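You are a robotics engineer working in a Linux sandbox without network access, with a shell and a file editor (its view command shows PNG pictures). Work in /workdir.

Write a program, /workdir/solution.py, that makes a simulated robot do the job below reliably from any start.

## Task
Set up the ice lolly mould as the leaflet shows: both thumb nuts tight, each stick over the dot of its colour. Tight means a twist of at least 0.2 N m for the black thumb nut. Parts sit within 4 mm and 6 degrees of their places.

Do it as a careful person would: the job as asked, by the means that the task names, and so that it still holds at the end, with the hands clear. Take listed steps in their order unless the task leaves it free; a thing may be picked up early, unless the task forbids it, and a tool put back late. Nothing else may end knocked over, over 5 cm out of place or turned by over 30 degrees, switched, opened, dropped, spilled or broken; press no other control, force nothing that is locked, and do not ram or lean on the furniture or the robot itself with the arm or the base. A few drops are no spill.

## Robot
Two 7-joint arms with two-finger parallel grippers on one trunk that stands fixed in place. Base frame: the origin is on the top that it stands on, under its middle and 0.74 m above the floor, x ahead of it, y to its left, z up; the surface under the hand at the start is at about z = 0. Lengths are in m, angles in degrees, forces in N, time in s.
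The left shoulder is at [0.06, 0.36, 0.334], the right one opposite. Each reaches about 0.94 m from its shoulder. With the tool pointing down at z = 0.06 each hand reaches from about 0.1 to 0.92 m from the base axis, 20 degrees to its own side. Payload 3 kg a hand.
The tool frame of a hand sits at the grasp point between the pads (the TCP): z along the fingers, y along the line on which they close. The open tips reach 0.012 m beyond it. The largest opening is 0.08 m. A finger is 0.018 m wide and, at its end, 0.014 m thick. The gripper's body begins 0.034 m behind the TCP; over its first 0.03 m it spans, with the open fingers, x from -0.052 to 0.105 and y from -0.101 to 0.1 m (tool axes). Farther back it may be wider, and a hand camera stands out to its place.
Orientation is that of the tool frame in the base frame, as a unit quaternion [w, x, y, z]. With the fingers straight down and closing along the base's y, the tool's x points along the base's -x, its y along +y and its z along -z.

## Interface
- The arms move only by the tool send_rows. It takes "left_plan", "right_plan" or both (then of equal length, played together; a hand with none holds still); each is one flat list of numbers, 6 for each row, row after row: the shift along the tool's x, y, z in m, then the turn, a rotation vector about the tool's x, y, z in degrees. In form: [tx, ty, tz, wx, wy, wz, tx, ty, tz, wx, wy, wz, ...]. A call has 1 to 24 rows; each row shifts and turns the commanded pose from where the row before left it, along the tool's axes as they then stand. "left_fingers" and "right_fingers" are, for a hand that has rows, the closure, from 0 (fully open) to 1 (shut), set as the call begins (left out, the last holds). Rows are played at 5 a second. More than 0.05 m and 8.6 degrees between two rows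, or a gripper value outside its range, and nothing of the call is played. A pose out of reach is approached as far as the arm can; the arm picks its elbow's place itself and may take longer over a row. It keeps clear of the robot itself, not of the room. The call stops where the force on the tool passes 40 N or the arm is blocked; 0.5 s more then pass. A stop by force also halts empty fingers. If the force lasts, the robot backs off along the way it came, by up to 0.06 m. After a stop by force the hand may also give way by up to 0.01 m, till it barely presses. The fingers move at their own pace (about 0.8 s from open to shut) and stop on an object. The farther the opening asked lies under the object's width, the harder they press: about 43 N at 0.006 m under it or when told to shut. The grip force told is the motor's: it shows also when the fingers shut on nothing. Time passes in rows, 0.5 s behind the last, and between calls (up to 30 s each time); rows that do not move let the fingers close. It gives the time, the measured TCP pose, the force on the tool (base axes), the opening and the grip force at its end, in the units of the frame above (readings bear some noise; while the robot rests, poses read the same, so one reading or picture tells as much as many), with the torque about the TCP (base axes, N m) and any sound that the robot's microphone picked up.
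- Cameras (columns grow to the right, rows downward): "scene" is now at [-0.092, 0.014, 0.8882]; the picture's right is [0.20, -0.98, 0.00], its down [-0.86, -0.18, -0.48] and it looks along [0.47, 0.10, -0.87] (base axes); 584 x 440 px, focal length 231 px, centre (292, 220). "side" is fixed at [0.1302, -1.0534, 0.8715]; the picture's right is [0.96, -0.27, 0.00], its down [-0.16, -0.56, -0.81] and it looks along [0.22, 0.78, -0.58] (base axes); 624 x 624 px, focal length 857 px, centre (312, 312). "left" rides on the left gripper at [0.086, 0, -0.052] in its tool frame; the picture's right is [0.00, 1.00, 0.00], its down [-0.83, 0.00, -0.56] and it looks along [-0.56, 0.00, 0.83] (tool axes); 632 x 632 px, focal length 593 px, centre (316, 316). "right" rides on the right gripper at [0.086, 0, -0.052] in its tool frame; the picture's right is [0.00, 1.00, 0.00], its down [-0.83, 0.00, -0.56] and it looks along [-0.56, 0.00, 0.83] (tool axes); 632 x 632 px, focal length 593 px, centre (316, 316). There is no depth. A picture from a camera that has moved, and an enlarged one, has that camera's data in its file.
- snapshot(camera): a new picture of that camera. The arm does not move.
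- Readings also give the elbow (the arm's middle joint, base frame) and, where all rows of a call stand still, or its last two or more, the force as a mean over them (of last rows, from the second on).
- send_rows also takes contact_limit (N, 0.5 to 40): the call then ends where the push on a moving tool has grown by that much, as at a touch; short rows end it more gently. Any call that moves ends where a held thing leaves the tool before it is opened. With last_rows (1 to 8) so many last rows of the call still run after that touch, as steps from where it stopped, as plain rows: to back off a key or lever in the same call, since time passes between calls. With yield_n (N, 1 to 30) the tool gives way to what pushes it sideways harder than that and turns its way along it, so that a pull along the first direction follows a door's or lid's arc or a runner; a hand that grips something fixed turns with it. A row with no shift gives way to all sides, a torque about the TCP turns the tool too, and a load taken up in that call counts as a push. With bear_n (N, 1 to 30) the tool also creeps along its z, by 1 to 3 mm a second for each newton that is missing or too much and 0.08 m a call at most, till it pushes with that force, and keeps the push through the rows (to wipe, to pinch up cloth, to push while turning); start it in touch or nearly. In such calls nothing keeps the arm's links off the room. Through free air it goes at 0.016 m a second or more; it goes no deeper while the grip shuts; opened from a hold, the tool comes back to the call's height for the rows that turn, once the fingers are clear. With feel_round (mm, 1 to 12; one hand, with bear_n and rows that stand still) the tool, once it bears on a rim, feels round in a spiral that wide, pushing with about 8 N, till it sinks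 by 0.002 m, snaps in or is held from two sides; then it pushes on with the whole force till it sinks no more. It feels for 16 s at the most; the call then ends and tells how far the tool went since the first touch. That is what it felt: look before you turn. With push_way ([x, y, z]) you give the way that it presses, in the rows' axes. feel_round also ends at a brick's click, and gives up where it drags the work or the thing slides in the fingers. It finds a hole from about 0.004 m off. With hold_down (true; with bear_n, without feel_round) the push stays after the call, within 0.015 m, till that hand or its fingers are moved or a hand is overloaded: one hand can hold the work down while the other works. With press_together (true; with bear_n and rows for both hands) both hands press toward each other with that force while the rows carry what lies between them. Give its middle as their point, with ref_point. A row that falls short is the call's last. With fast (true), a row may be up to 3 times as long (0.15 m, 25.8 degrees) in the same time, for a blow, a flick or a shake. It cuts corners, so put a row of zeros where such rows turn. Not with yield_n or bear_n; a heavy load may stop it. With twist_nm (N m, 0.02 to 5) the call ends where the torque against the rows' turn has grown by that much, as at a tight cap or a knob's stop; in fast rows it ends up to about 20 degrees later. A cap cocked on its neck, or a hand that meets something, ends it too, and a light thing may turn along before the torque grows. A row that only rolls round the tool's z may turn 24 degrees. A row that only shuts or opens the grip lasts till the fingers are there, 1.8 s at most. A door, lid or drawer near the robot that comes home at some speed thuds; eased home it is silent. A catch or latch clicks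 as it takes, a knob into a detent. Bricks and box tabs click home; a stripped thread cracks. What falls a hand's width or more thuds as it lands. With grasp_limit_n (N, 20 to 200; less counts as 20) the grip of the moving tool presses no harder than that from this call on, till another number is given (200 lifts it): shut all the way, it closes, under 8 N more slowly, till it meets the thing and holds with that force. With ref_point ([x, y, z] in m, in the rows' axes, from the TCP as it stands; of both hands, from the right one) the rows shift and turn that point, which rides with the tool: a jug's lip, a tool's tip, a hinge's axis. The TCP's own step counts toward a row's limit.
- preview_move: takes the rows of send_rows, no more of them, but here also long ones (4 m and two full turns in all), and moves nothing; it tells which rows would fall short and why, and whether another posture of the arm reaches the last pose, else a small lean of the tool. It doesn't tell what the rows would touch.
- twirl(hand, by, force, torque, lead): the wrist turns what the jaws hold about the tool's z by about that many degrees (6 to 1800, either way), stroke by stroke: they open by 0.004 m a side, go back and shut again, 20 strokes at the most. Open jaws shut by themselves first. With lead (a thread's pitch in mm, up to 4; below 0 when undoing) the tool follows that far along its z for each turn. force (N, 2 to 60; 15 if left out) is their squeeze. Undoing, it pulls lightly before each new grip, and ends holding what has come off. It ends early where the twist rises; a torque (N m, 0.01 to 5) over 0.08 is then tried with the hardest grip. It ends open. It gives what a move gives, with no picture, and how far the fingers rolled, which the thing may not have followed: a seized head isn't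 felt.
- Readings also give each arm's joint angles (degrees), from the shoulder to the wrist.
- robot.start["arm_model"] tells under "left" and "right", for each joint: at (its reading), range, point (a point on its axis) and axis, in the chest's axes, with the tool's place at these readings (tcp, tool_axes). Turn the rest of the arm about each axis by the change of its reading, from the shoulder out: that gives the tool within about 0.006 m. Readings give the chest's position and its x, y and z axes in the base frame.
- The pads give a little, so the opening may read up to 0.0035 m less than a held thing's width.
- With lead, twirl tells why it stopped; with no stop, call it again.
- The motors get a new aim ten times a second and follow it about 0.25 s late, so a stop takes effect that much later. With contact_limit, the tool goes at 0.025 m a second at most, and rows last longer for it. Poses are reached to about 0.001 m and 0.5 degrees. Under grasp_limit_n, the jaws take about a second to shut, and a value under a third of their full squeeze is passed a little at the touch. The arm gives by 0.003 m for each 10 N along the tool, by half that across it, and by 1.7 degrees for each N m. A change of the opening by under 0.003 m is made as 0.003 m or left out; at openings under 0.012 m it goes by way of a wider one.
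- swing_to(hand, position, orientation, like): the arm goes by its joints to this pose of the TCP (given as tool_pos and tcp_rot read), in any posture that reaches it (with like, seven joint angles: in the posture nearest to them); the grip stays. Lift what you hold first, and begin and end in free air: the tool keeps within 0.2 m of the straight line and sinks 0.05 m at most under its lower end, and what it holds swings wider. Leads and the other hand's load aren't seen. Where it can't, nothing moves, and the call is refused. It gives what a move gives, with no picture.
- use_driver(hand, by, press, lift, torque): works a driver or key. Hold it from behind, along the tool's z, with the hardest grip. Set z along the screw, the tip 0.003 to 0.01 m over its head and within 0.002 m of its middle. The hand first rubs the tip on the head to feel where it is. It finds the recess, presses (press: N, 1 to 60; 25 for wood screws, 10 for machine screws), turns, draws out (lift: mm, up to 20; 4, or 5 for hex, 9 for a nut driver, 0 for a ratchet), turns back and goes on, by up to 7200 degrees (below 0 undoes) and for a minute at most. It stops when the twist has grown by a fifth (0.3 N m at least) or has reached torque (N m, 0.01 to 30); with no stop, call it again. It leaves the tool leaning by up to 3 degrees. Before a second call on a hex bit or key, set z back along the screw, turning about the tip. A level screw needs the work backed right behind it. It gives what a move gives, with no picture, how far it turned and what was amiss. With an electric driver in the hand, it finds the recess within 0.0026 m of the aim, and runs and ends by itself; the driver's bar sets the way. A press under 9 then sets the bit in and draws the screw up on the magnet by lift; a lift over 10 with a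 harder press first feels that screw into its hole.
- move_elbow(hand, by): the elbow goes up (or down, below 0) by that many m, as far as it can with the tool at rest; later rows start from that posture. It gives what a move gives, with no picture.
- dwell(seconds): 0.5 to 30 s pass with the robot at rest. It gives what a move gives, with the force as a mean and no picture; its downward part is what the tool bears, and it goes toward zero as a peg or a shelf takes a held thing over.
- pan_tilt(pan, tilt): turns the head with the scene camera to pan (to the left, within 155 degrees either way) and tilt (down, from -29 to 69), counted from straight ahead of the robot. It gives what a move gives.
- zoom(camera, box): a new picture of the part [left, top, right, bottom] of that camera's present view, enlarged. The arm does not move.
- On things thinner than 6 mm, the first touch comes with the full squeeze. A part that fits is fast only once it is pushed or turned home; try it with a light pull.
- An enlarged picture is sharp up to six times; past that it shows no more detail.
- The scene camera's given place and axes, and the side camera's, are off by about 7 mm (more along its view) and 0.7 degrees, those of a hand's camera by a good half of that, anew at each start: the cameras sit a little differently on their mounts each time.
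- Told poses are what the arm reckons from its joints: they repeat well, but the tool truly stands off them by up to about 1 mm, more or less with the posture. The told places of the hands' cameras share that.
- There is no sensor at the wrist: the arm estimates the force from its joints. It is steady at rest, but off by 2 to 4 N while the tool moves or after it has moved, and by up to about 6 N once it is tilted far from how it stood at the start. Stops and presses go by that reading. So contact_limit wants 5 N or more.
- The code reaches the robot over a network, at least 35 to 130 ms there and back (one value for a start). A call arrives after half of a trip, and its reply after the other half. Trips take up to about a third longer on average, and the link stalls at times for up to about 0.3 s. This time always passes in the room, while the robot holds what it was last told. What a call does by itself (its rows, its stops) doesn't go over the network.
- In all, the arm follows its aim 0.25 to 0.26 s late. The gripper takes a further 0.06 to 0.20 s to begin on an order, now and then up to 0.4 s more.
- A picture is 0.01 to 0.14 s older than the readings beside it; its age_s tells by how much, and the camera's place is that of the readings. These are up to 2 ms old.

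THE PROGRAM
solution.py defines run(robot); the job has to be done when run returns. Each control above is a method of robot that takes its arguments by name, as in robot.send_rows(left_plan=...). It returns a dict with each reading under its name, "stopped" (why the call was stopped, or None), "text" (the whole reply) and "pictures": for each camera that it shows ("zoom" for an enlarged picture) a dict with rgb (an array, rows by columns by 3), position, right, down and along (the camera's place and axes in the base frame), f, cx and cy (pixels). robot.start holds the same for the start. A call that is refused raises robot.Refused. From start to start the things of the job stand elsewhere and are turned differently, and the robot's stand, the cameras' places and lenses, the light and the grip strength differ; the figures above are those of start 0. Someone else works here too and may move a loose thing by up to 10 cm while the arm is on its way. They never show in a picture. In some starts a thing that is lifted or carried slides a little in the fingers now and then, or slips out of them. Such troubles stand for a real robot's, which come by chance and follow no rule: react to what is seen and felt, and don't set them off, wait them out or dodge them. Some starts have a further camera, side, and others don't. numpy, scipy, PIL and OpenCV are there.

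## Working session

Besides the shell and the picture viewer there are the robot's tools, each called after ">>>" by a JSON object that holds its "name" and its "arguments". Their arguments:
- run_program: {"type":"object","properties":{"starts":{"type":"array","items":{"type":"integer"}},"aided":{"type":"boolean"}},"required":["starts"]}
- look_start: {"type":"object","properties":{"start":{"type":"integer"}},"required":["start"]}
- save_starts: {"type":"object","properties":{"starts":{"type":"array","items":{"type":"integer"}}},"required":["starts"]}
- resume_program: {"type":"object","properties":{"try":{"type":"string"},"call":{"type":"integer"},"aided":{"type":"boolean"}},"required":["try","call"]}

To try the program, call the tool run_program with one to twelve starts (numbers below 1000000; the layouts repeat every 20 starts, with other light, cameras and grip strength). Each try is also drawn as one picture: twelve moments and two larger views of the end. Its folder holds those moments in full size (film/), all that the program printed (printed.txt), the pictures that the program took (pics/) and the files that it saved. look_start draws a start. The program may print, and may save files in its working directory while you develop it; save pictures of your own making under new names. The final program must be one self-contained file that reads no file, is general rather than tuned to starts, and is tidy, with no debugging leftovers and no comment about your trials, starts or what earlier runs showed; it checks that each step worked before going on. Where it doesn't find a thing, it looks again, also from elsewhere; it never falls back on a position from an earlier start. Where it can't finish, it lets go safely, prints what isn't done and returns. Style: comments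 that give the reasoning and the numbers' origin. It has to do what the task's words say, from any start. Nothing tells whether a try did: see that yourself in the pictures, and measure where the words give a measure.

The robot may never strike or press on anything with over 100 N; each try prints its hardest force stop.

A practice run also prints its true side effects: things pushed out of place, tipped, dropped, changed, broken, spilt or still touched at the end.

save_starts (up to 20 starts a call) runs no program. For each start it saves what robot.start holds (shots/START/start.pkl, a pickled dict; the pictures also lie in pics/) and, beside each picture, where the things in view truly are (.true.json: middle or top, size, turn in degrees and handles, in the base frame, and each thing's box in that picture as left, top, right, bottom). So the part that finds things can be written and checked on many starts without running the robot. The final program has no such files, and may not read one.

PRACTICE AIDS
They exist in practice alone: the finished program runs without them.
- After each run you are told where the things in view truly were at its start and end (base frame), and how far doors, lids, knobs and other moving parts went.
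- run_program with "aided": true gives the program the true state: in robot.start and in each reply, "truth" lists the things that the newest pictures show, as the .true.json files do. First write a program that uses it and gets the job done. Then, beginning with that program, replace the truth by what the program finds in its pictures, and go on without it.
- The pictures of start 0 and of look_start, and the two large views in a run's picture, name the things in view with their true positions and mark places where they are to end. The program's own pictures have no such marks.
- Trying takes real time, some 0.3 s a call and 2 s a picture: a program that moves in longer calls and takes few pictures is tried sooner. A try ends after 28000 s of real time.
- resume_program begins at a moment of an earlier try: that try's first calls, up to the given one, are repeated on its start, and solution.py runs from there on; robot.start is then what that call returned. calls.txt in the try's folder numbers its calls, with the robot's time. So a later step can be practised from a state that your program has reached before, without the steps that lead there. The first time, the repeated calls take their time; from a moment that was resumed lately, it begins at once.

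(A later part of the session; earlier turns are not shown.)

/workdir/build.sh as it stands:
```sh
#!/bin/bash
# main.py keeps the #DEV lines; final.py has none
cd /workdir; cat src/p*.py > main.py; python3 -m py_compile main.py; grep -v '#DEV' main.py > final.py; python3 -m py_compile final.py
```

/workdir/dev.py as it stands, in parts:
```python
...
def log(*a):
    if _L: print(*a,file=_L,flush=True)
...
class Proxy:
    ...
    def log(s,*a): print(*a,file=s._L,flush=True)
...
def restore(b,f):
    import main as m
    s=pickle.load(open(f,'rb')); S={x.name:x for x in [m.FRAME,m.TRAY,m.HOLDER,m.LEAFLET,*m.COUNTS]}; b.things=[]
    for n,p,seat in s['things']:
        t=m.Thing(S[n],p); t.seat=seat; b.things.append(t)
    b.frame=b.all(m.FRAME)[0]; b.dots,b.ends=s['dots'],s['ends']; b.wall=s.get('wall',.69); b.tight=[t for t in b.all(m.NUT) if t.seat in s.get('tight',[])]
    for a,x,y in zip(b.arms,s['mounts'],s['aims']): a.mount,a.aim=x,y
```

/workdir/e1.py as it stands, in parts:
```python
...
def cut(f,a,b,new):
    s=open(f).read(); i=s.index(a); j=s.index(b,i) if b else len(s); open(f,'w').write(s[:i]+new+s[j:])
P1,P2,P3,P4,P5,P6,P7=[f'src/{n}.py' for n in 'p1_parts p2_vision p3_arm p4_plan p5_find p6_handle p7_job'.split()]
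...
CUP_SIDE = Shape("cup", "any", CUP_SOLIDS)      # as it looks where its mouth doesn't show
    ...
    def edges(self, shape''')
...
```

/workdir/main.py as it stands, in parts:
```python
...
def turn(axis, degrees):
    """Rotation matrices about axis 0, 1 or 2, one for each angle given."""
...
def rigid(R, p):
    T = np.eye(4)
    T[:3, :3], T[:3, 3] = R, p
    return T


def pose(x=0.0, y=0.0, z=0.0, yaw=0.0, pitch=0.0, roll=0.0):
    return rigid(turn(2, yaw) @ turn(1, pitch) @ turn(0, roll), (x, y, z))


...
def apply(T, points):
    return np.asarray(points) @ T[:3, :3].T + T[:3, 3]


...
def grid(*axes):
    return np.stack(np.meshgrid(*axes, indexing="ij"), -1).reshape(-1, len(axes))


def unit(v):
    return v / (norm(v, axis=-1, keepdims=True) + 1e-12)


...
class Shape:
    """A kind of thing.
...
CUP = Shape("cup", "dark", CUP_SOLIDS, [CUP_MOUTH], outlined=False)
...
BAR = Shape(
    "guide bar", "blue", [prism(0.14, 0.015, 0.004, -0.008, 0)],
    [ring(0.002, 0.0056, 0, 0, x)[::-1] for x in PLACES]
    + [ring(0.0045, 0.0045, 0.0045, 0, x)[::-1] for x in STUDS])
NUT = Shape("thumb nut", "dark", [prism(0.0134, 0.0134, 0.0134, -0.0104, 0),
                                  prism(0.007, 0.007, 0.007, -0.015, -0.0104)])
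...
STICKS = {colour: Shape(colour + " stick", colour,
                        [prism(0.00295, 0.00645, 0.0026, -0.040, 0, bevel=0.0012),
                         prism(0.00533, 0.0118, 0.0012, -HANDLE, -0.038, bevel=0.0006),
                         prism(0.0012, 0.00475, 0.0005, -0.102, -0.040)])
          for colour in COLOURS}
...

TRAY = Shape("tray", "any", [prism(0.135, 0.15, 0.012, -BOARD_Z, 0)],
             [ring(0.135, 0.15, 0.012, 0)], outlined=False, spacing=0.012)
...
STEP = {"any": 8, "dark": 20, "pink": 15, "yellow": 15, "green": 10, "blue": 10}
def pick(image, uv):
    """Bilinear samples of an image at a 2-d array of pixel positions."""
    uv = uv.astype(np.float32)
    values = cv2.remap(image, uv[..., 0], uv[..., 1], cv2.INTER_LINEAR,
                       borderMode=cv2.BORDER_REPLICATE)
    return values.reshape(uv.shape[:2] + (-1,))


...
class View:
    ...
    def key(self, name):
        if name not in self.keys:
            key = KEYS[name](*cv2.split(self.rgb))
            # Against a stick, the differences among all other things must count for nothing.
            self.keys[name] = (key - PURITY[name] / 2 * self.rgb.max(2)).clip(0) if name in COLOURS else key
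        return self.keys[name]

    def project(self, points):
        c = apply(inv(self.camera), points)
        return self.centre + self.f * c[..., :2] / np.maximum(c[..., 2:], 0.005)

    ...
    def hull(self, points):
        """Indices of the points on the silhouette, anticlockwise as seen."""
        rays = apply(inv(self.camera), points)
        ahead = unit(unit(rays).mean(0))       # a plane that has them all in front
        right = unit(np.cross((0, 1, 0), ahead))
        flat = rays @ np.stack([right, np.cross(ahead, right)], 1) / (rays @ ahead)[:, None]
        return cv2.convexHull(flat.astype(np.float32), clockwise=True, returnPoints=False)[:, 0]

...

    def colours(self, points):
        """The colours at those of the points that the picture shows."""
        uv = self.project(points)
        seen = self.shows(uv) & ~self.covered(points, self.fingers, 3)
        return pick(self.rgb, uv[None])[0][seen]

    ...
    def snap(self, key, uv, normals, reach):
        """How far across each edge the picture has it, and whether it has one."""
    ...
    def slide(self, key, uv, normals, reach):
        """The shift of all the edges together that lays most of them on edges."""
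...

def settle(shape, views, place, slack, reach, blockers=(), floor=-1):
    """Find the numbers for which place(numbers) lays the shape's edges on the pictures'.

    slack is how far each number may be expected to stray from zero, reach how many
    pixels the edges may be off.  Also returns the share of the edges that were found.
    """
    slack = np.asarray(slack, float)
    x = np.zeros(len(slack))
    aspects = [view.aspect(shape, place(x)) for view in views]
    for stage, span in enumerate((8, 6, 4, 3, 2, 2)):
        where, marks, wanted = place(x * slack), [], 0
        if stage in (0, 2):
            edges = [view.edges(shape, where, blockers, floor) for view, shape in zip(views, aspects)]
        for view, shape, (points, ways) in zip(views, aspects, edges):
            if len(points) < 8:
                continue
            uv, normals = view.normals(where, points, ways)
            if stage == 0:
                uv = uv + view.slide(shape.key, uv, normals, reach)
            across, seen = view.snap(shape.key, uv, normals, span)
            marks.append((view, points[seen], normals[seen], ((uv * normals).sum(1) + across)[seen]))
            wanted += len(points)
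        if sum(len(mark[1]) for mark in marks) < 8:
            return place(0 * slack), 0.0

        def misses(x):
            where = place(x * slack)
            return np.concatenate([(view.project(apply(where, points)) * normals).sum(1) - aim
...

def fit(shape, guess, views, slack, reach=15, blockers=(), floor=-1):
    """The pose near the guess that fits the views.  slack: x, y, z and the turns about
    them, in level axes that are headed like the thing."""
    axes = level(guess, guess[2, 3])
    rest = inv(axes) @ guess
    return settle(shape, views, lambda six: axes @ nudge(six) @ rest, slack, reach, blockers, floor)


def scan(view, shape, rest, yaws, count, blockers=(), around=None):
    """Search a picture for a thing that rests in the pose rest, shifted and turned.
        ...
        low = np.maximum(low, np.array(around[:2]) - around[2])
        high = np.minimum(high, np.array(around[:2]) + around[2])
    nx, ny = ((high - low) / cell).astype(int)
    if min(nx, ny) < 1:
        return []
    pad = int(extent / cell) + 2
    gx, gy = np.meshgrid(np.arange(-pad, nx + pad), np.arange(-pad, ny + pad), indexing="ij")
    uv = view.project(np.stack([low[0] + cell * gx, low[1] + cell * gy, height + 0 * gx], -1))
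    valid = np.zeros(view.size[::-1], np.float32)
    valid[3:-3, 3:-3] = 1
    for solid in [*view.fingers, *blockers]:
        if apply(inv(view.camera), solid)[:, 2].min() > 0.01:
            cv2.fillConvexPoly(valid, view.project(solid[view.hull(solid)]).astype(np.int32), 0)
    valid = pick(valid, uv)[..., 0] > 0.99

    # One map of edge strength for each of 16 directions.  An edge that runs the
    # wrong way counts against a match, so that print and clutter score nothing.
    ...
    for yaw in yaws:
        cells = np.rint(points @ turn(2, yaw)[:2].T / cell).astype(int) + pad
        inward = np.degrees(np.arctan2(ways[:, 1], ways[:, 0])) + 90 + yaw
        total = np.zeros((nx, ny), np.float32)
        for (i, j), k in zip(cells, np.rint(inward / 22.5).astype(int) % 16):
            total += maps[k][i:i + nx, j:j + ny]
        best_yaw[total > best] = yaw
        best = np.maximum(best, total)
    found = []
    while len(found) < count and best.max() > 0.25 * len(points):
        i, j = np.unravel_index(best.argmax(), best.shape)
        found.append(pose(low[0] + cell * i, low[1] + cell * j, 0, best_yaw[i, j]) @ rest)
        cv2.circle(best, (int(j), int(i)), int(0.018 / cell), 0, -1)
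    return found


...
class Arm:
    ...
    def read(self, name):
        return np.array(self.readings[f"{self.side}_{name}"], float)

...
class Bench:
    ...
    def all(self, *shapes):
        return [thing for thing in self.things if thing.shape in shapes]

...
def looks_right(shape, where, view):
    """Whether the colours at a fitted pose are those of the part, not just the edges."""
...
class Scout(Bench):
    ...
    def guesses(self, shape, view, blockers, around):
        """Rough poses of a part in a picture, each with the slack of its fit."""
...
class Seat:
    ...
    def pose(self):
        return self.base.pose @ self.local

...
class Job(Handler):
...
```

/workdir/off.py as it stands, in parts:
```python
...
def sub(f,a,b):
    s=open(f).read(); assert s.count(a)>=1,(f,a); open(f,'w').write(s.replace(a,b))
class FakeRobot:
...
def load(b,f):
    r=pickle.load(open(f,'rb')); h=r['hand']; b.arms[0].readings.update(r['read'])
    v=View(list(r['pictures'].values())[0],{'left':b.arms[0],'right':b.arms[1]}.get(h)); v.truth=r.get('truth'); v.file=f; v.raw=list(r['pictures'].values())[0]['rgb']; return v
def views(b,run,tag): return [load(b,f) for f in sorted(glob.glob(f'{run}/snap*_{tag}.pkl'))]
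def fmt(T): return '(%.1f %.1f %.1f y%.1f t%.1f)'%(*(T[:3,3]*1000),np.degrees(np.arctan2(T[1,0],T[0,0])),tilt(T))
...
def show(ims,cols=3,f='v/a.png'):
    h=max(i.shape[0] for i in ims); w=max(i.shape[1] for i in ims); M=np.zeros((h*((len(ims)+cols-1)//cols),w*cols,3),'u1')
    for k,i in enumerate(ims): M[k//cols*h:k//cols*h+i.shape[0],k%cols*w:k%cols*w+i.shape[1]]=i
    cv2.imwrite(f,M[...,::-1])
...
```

```bash
cd /workdir && export W=165; ./ln 019_start31 484 502 | sed "s/{'by.*25}//" | grep -v STOCK; python3 -c "
import pickle; s=pickle.load(open('runs/019_start31/start.pkl','rb')); print(s['arm_model']['left']['range'],s['arm_model']['right']['range'])"; grep -h -A12 TIGHTEN runs/019*/log.txt | grep -E 'TIGHTEN|twirl' | sed 's/.*twirl.* p\[/   /; s/F\[.*q\[/ /; s/!!.*//'
```

```text
#484 862.8 rows l {'lim': 200 'fingers': 0.475} p[0.2358 0.8445 0.3178] F[0.7 -0.8 0.7] g0.0422/0.1 q[30 -16 -95 116 -16 75 1]
#485 865.0 swing_to r  p[0.5012 -0.4941 0.4556] F[0.2 0.9 -0.1] g0.0388/0.1 q[29 -10 -46 107 3 97 18]
#486 867.1 swing_to r  p[0.2361 -0.8446 0.3179] F[0.3 1.9 0.7] g0.0388/0.1 q[30 -16 -95 116 -15 76 0]
#487 870.1 swing_to l  p[0.5658 0.4345 0.2382] F[0.9 -1.9 1.6] g0.0422/0.0 q[42 1 -49 133 -8 45 1]
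#488 872.9 swing_to l  p[0.3741 -0.0227 0.1797] F[0.2 0.7 -1.1] g0.0422/0.1 q[53 5 -3 138 0 37 -35]
#489 874.4 rows l  p[0.3741 -0.0226 0.1797] F[0.1 0.6 -1.0] g0.0422/0.0 q[53 5 -3 138 0 37 -35]
base guide bar (269.8 -94.1 99.0 y34.5 t0.0) (269.0 -94.0 99.4 y34.5 t0.0) 0.98
base frame (269.0 -94.0 0.0 y34.5 t0.0) (269.5 -94.8 -0.6 y34.7 t0.1) 0.99
#491 875.4 rows l  p[0.373 -0.0232 0.141] F[-0.6 -1.3 -0.2] g0.0422/0.2 q[53 10 -2 138 1 32 -35]
#492 877.2 rows l {'contact_limit': 8} p[0.3728 -0.0235 0.1208] F[0.8 -0.9 -0.6] g0.0422/0.0 q[53 13 -2 139 1 29 -35]
#493 888.4 twirl l  p[0.374 -0.0222 0.1209] F[1.6 -1.7 -0.3] g0.041/0.1 q[8 17 41 138 -22 31 -170] !! fingers rolled: 150.0 st
#494 890.6 rows l  p[0.3731 -0.0233 0.1214] F[2.1 -1.1 -0.3] g0.041/0.0 q[31 13 19 139 -8 29 -28]
#495 901.2 twirl l  p[0.3733 -0.0228 0.1212] F[0.9 -1.5 0.1] g0.0401/0.1 q[-2 20 50 138 -29 32 -164] !! fingers rolled: 150.0 
#496 903.4 rows l  p[0.3738 -0.0221 0.1213] F[-1.1 -0.9 0.7] g0.0401/0.1 q[24 14 26 138 -12 30 -26]
#497 914.3 twirl l  p[0.3723 -0.0211 0.1215] F[0.5 -0.5 -0.1] g0.0401/0.0 q[-6 22 54 137 -32 34 -162] !! fingers rolled: 150.0
#498 916.5 rows l  p[0.3727 -0.0235 0.1212] F[1.7 -0.7 -0.3] g0.0401/0.0 q[21 14 28 138 -13 30 -25]
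#499 926.5 twirl l  p[0.3721 -0.0207 0.1214] F[0.7 -0.6 -1.3] g0.0401/0.1 q[-6 22 54 137 -33 34 -162] !! fingers rolled: 150.0
#500 928.7 rows l  p[0.3727 -0.0236 0.1212] F[1.1 -2.5 0.2] g0.0401/0.1 q[21 14 29 138 -13 30 -25]
#501 948.0 twirl l  p[0.3723 -0.0212 0.1217] F[1.8 -2.6 -0.8] g0.0396/0.1 q[1 19 48 138 -27 32 -130] !! fingers rolled: 150.0 
#502 949.8 rows l  p[0.3731 -0.0232 0.1216] F[-1.1 -1.2 0.3] g0.0396/0.1 q[21 14 29 138 -13 29 -25]
[[-164.0, 164.0], [-99.0, 99.0], [-164.0, 164.0], [6.0, 174.0], [-164.0, 164.0], [-33.0, 179.0], [-209.0, 119.0]] [[-164.0, 164.0], [-99.0, 99.0], [-164.0, 164.0], [6.0, 174.0], [-164.0, 164.0], [-33.0, 179.0], [-209.0, 119.0]]
TIGHTEN left 4.3 150 [ 71.  42.   2.  79.  -1.  59. -46.]
TIGHTEN left 3.3 150 [ 59.   4.   4. 138.  -1.  37.  50.]
   0.2776, -0.0832, 0.1217]  28, 15, 34, 138, -17, 30, -88] 
TIGHTEN right 3.3 150 [  58.    5.   -2.  137.    0.   38. -112.]
   0.3405, 0.0542, 0.1217]  60, 13, -3, 138, 1, 29, 39] 
TIGHTEN right 3.4 150 [ 64.  18.  -1. 118.   0.  44. -50.]
   0.326, 0.1647, 0.1216]  74, 25, -11, 119, 8, 37, 95] 
TIGHTEN right 12.3 105 [  7.  27.  80. 136. -38.  46.   2.]
   0.0756, 0.1309, 0.1215]  8, 58, 79, 133, -71, 61, 66] 
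TIGHTEN left 3.4 150 [ 43. -12.  -1. 158.  -0.  34.  72.]
   0.3493, 0.1057, 0.1213]  43, -2, -2, 159, 0, 22, -78] 
   0.349, 0.105, 0.1213]  39, -1, 3, 159, 0, 23, -79] 
TIGHTEN right 5.3 150 [ 69.  52.  -1.  61.   1.  67. -52.]
   0.3504, 0.3558, 0.1214]  75, 57, -12, 63, 11, 62, 94] 
TIGHTEN left 3.4 150 [ 66.  10.  -1. 130.   0.  40.  31.]
   0.2886, -0.1261, 0.1216]  31, 21, 33, 129, -21, 34, -104] 
   0.2883, -0.1255, 0.1208]  24, 24, 40, 129, -26, 35, -101] 
TIGHTEN right 3.4 150 [  62.   12.    2.  128.   -1.   40. -188.]
   0.3024, 0.1271, 0.122]  60, 19, 4, 129, -2, 33, -36] 
TIGHTEN left 3.3 150 [ 55.   6.  -3. 136.   1.  38. -36.]
   0.3689, -0.0387, 0.122]  16, 17, 34, 136, -19, 31, -173] 
   0.368, -0.0368, 0.1214]  5, 20, 45, 136, -26, 32, -168] 
TIGHTEN left 3.3 150 [ 52.   5.  -2. 138.   0.  37. -35.]
   0.374, -0.0222, 0.1209]  8, 17, 41, 138, -22, 31, -170] 
TIGHTEN left 4.2 150 [ 79.  10.  -1. 130.   0.  40. -36.]
   0.1652, -0.1633, 0.1219]  35, 24, 42, 130, -28, 35, -168] 
   0.1645, -0.1626, 0.1214]  24, 29, 53, 129, -38, 39, -160] 
```

```bash
cd /workdir && export OMP_NUM_THREADS=1
cat > t1.py <<'E'
from off import *
run='runs/019_start31'
ims=[]
for n0 in (291,720):
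    b=Job(FakeRobot(run)); dev.restore(b,[f for f in sorted(glob.glob(run+'/state*')) if int(f[-8:-4])<=n0][-1])
    V=[v for v in views(b,run,'review') if n0<int(v.file[-15:-11])<n0+23]
    tray=b.all(TRAY)[0]
    for v in V:
        if v.arm.side=='left': continue
        out=[]
        for c,sh in STICKS.items():
            for g,slack in b.guesses(sh,v,[],None):
                w,s=fit(sh,g,[v],slack,8,floor=.018)
                if s>.3: out.append((c[0],round(float(s),2),bool(looks_right(sh,w,v))))
        for g,slack in b.guesses(BAR,v,[],None):
            w,s=fit(BAR,g,[v],slack,8); out.append(('bar',fmt(w),round(float(s),2),bool(looks_right(BAR,w,v))))
        print(out); ims.append(v.raw[::-1,::-1])
show(ims[:3],3)
E
python3 t1.py
```

```text
[('p', 1.0, False), ('p', 1.0, False), ('y', 1.0, True), ('y', 0.97, True)]
[('g', 0.46, True)]
[('bar', '(156.1 -107.7 8.1 y32.3 t0.0)', 0.24, False)]
[('y', 0.97, True), ('bar', '(256.1 -84.4 8.2 y32.7 t0.0)', 0.26, True)]
```

View /workdir/v/a.png

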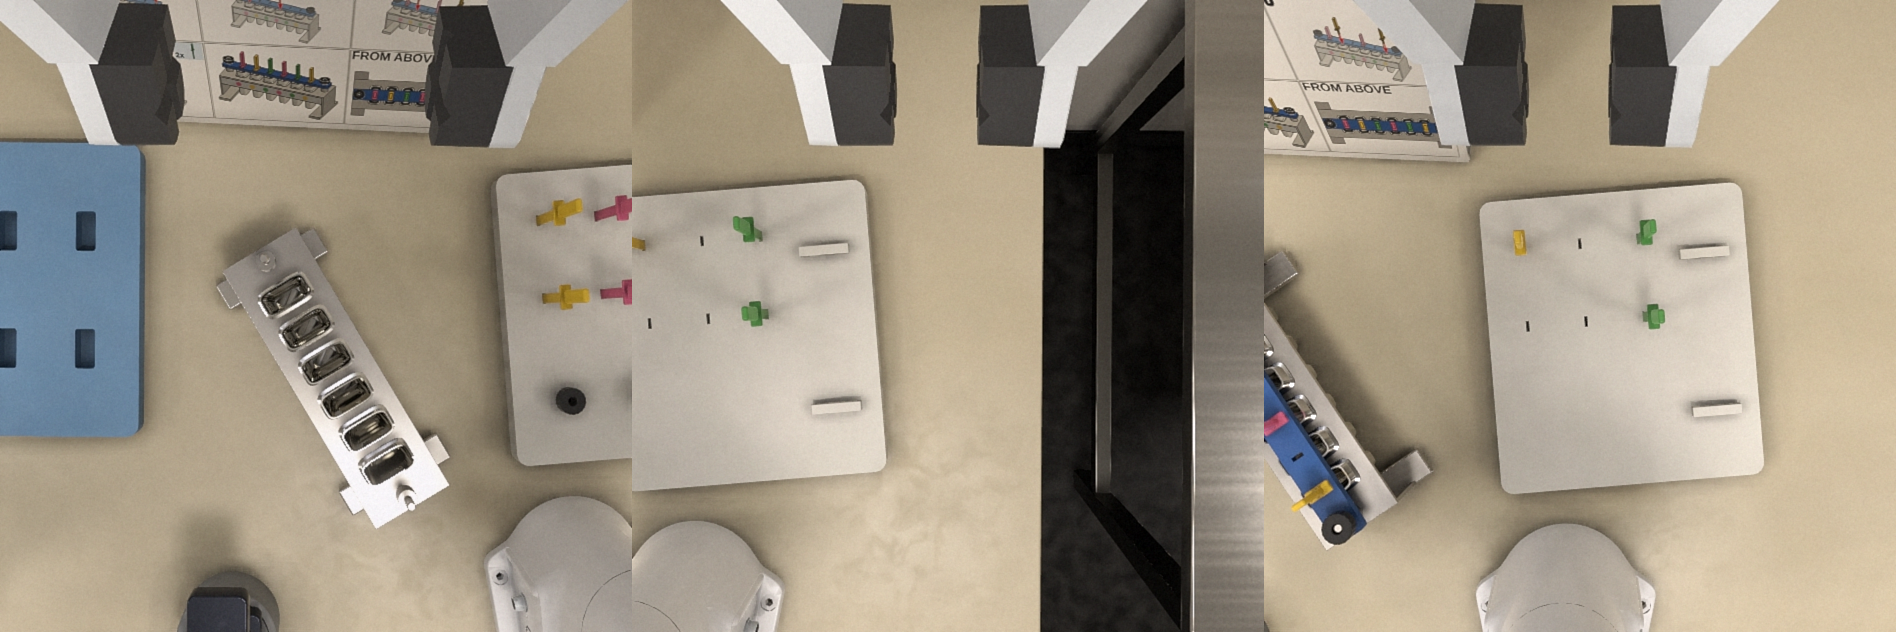

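```bash
cd /workdir && export OMP_NUM_THREADS=1 && cp -r src src_019 && cat > e2.py <<'E'
from e1 import *
# ---- p1
sub(P1,'''TRAY = Shape("tray"''','''# All the ways in which a fallen part may be turned, about 0.012 m apart at its ends.
ATTITUDES = {shape: Rotation.from_euler(axes, grid(*angles), degrees=True).as_matrix()
             for shape, axes, *angles in [
                 (CUP, "ZYZ", range(0, 360, 15), range(0, 181, 15), range(0, 180, 45)),
                 (BAR, "ZYX", range(0, 180, 4), range(-24, 25, 6), (0, 90)),
                 (NUT, "ZYZ", range(0, 360, 30), range(0, 181, 30), [0]),
                 *[(stick, "ZYZ", range(0, 360, 12), range(0, 181, 15), (0, 90)) for stick in STICKS.values()]]}

TRAY = Shape("tray"''')
# ---- p2
sub(P2,'''    def colours(self, points):''','''    def mask(self, blockers):
        """A picture that is 0 on the fingers, their load and these solids, and else 1."""
        free = np.zeros(self.size[::-1], np.float32)
        free[3:-3, 3:-3] = 1
        for solid in [*self.fingers, *self.load, *blockers]:
            if apply(inv(self.camera), solid)[:, 2].min() > 0.01:
                cv2.fillConvexPoly(free, self.project(solid[self.hull(solid)]).astype(np.int32), 0)
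        return free

    def colours(self, points):''')
sub(P2,'''def settle(shape, views, place, slack, reach, blockers=(), floor=-1):''','''def settle(shape, views, place, slack, reach, blockers=(), floor=-1, key=None):''')
sub(P2,'''enumerate((8, 6, 4, 3, 2, 2)):''','''enumerate(np.minimum((8, 6, 4, 3, 2, 2), reach)):''')
sub(P2,'view.slide(shape.key,','view.slide(key or shape.key,')
sub(P2,'view.snap(shape.key,','view.snap(key or shape.key,')
sub(P2,'''reach=15, blockers=(), floor=-1):''','''reach=15, blockers=(), floor=-1, key=None):''')
sub(P2,'''slack, reach, blockers, floor)


def scan''','''slack, reach, blockers, floor, key)


def direction_maps(image, key, spread, valid=1):
    """One map of edge strength for each of 16 directions, spread over some cells.
    An edge that runs the wrong way counts against a match, so that clutter scores nothing."""
    slopes = np.stack(np.gradient(image, axis=(0, 1)), -1)
    steepest = norm(slopes, axis=-1).argmax(-1)[..., None, None]
    slope = np.take_along_axis(slopes, steepest, 2)[:, :, 0]
    strength, facing = np.tanh(1.5 * norm(slope, axis=-1) / STEP[key]) * valid, unit(slope)
    maps = []
    for a in np.arange(16) * np.pi / 8:
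        c = facing @ np.float32([np.cos(a), np.sin(a)])
        c = np.abs(c) if key == "any" else c.clip(0)
        widened = cv2.dilate(strength * (1.3 * c ** 4 - 0.3), np.ones((spread, spread)))
        maps.append(cv2.blur(widened, (spread, spread), anchor=((spread - 1) // 2,) * 2))
    return np.array(maps)


def votes(maps, cells, normals, size):
    """How well edges at these cells match the maps, for each shift up to size."""
    total = np.zeros(size, np.float32)
    for (i, j), k in zip(cells, np.rint(np.arctan2(normals[:, 1], normals[:, 0]) * 8 / np.pi).astype(int)):
        total += maps[k, i:i + size[0], j:j + size[1]]
    return total


def scan''')
cut(P2,'    valid = np.zeros(view.size','    found = []\n    while len(found)','''    maps = direction_maps(pick(view.key(shape.key), uv), shape.key, 2, pick(view.mask(blockers), uv)[..., 0] > 0.99)
    best, best_yaw = np.zeros((2, nx, ny), np.float32)
    for yaw in yaws:
        total = votes(maps, np.rint(points @ turn(2, yaw)[:2].T / cell).astype(int) + pad,
                      ways @ turn(2, yaw + 90).T, (nx, ny))
        best_yaw[total > best] = yaw
        best = np.maximum(best, total)
''')
s=open(P2).read().rstrip('\n')+'''


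def hunt(shape, views, middle, taken):
    """The likeliest poses of a part in any attitude, up to 0.06 m aside of a point and
    0.02 m off its height, but not at the points taken.  Several views give the depth."""
    steps = np.arange(-20, 21) * 0.003
    places = middle + grid(steps, steps, steps[13:-13])
    places = places[cdist(places, np.reshape(taken, (-1, 3))).min(1, initial=1) > 0.018]
    outline = CUP_SIDE if shape is CUP else shape
    pad = int(norm(np.diff(shape.box, axis=0)) / 0.002)
    sheets = []
    for view in views:      # shrunk to cells of 0.002 m
        count = int(view.size[0] * apply(inv(view.camera), middle)[2] / view.f / 0.002)
        small = cv2.resize(view.key(outline.key), (count, count), interpolation=cv2.INTER_AREA)
        maps = direction_maps(np.atleast_3d(small).swapaxes(0, 1), outline.key, 3)
        scale = count / view.size[0]
        at = ((view.project(places) + 0.5) * scale).astype(int).clip(0, count - 1) @ (count, 1)
        sheets.append((view, np.pad(maps, ((0, 0), (pad, pad), (pad, pad))), count, scale, at))
    found = []
    for R in ATTITUDES[shape]:
        where = rigid(R, middle - R @ shape.middle)
        total = np.where(places[:, 2] - middle[2] + apply(where, shape.corners)[:, 2].min() > -0.008, 0, -np.inf)
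        for view, maps, count, scale, at in sheets if total.max() == 0 else ():
            uv, normals = view.normals(where, *(part[::2] for part in view.edges(outline, where)))
            cells = np.rint((uv - view.project(middle)) * scale).astype(int) + pad
            total += votes(maps, cells, normals, (count, count)).flat[at] - 0.3 * len(cells)
        found.append((total.max(), pose(*places[total.argmax()] - middle) @ where))
    return [where for _, where in sorted(found, key=lambda entry: -entry[0])[:25]]

'''
open(P2,'w').write(s+'\n')
E
python3 e2.py && ./build.sh && cat > t3.py <<'E'
from off import *
import glob
for run in sorted({f.rsplit('/',1)[0] for f in glob.glob('runs/*/snap*_fallen.pkl')}):
    print(run,[f[-15:-11] for f in sorted(glob.glob(run+'/snap*_fallen.pkl'))]); print(*[l for l in open(run+'/log.txt') if l.startswith('FALLEN')])
E
python3 t3.py; cat sol_stat.py
```

```text
runs/017_start17 ['0180', '0183', '0186']
FALLEN {'name': 'lolly mould cup', 'centre': [0.171, 0.469, 0.021], 'size': [0.029, 0.051, 0.082], 'yaw': -179.0, 'tilt': 75, 'foot_top_z': [-0.007, 0.048]}

import sys,traceback,os
os.environ['OMP_NUM_THREADS']='1'
sys.path.insert(0,'/workdir')
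from main import *
import dev
def closeups(b,robot,t):
    robot.tag='fallen'; n=0
    for yaw in (0,90,-90,45,-45,135,-135):
        for a in sorted(b.arms,key=lambda a:abs(norm(a.shoulder[:2]-t['centre'][:2])-.4)):
            if n<3 and b.view_of(a,np.array(t['centre']),yaw,.26,(5,20,34,50)): n+=1; break
def run(robot):
    robot=dev.Proxy(robot); b=Job(robot); robot.tag='survey'; b.tight=[]; n=0; seen=set()
    try:
      b.survey()
      while b.undone() and n<10:
        _,step,what=b.undone()[0]
        try:
            robot.tag=getattr(what,'name','twirl').split()[-1]; step(what)
        except Trouble as e:
            log('TROUBLE',e); n+=1; robot.tag='review'
            if any(a.held for a in b.arms): break
            if str(e).startswith('no '):
                if what is BAR: break
                if what in COUNTS: COUNTS[what]-=1; b.things=[t for t in b.things if t not in b.loose(what)]
                else: b.tight.append(what)
                continue
            b.recover(); robot.snapshot(camera='scene')
            for t in robot.truth:
                if t.get('tilt',0)>12 and tuple(t['centre']) not in seen:
                    seen.add(tuple(t['centre'])); log('FALLEN',t); closeups(b,robot,t)
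    except Exception: log(traceback.format_exc()); print(traceback.format_exc()[-200:])
```

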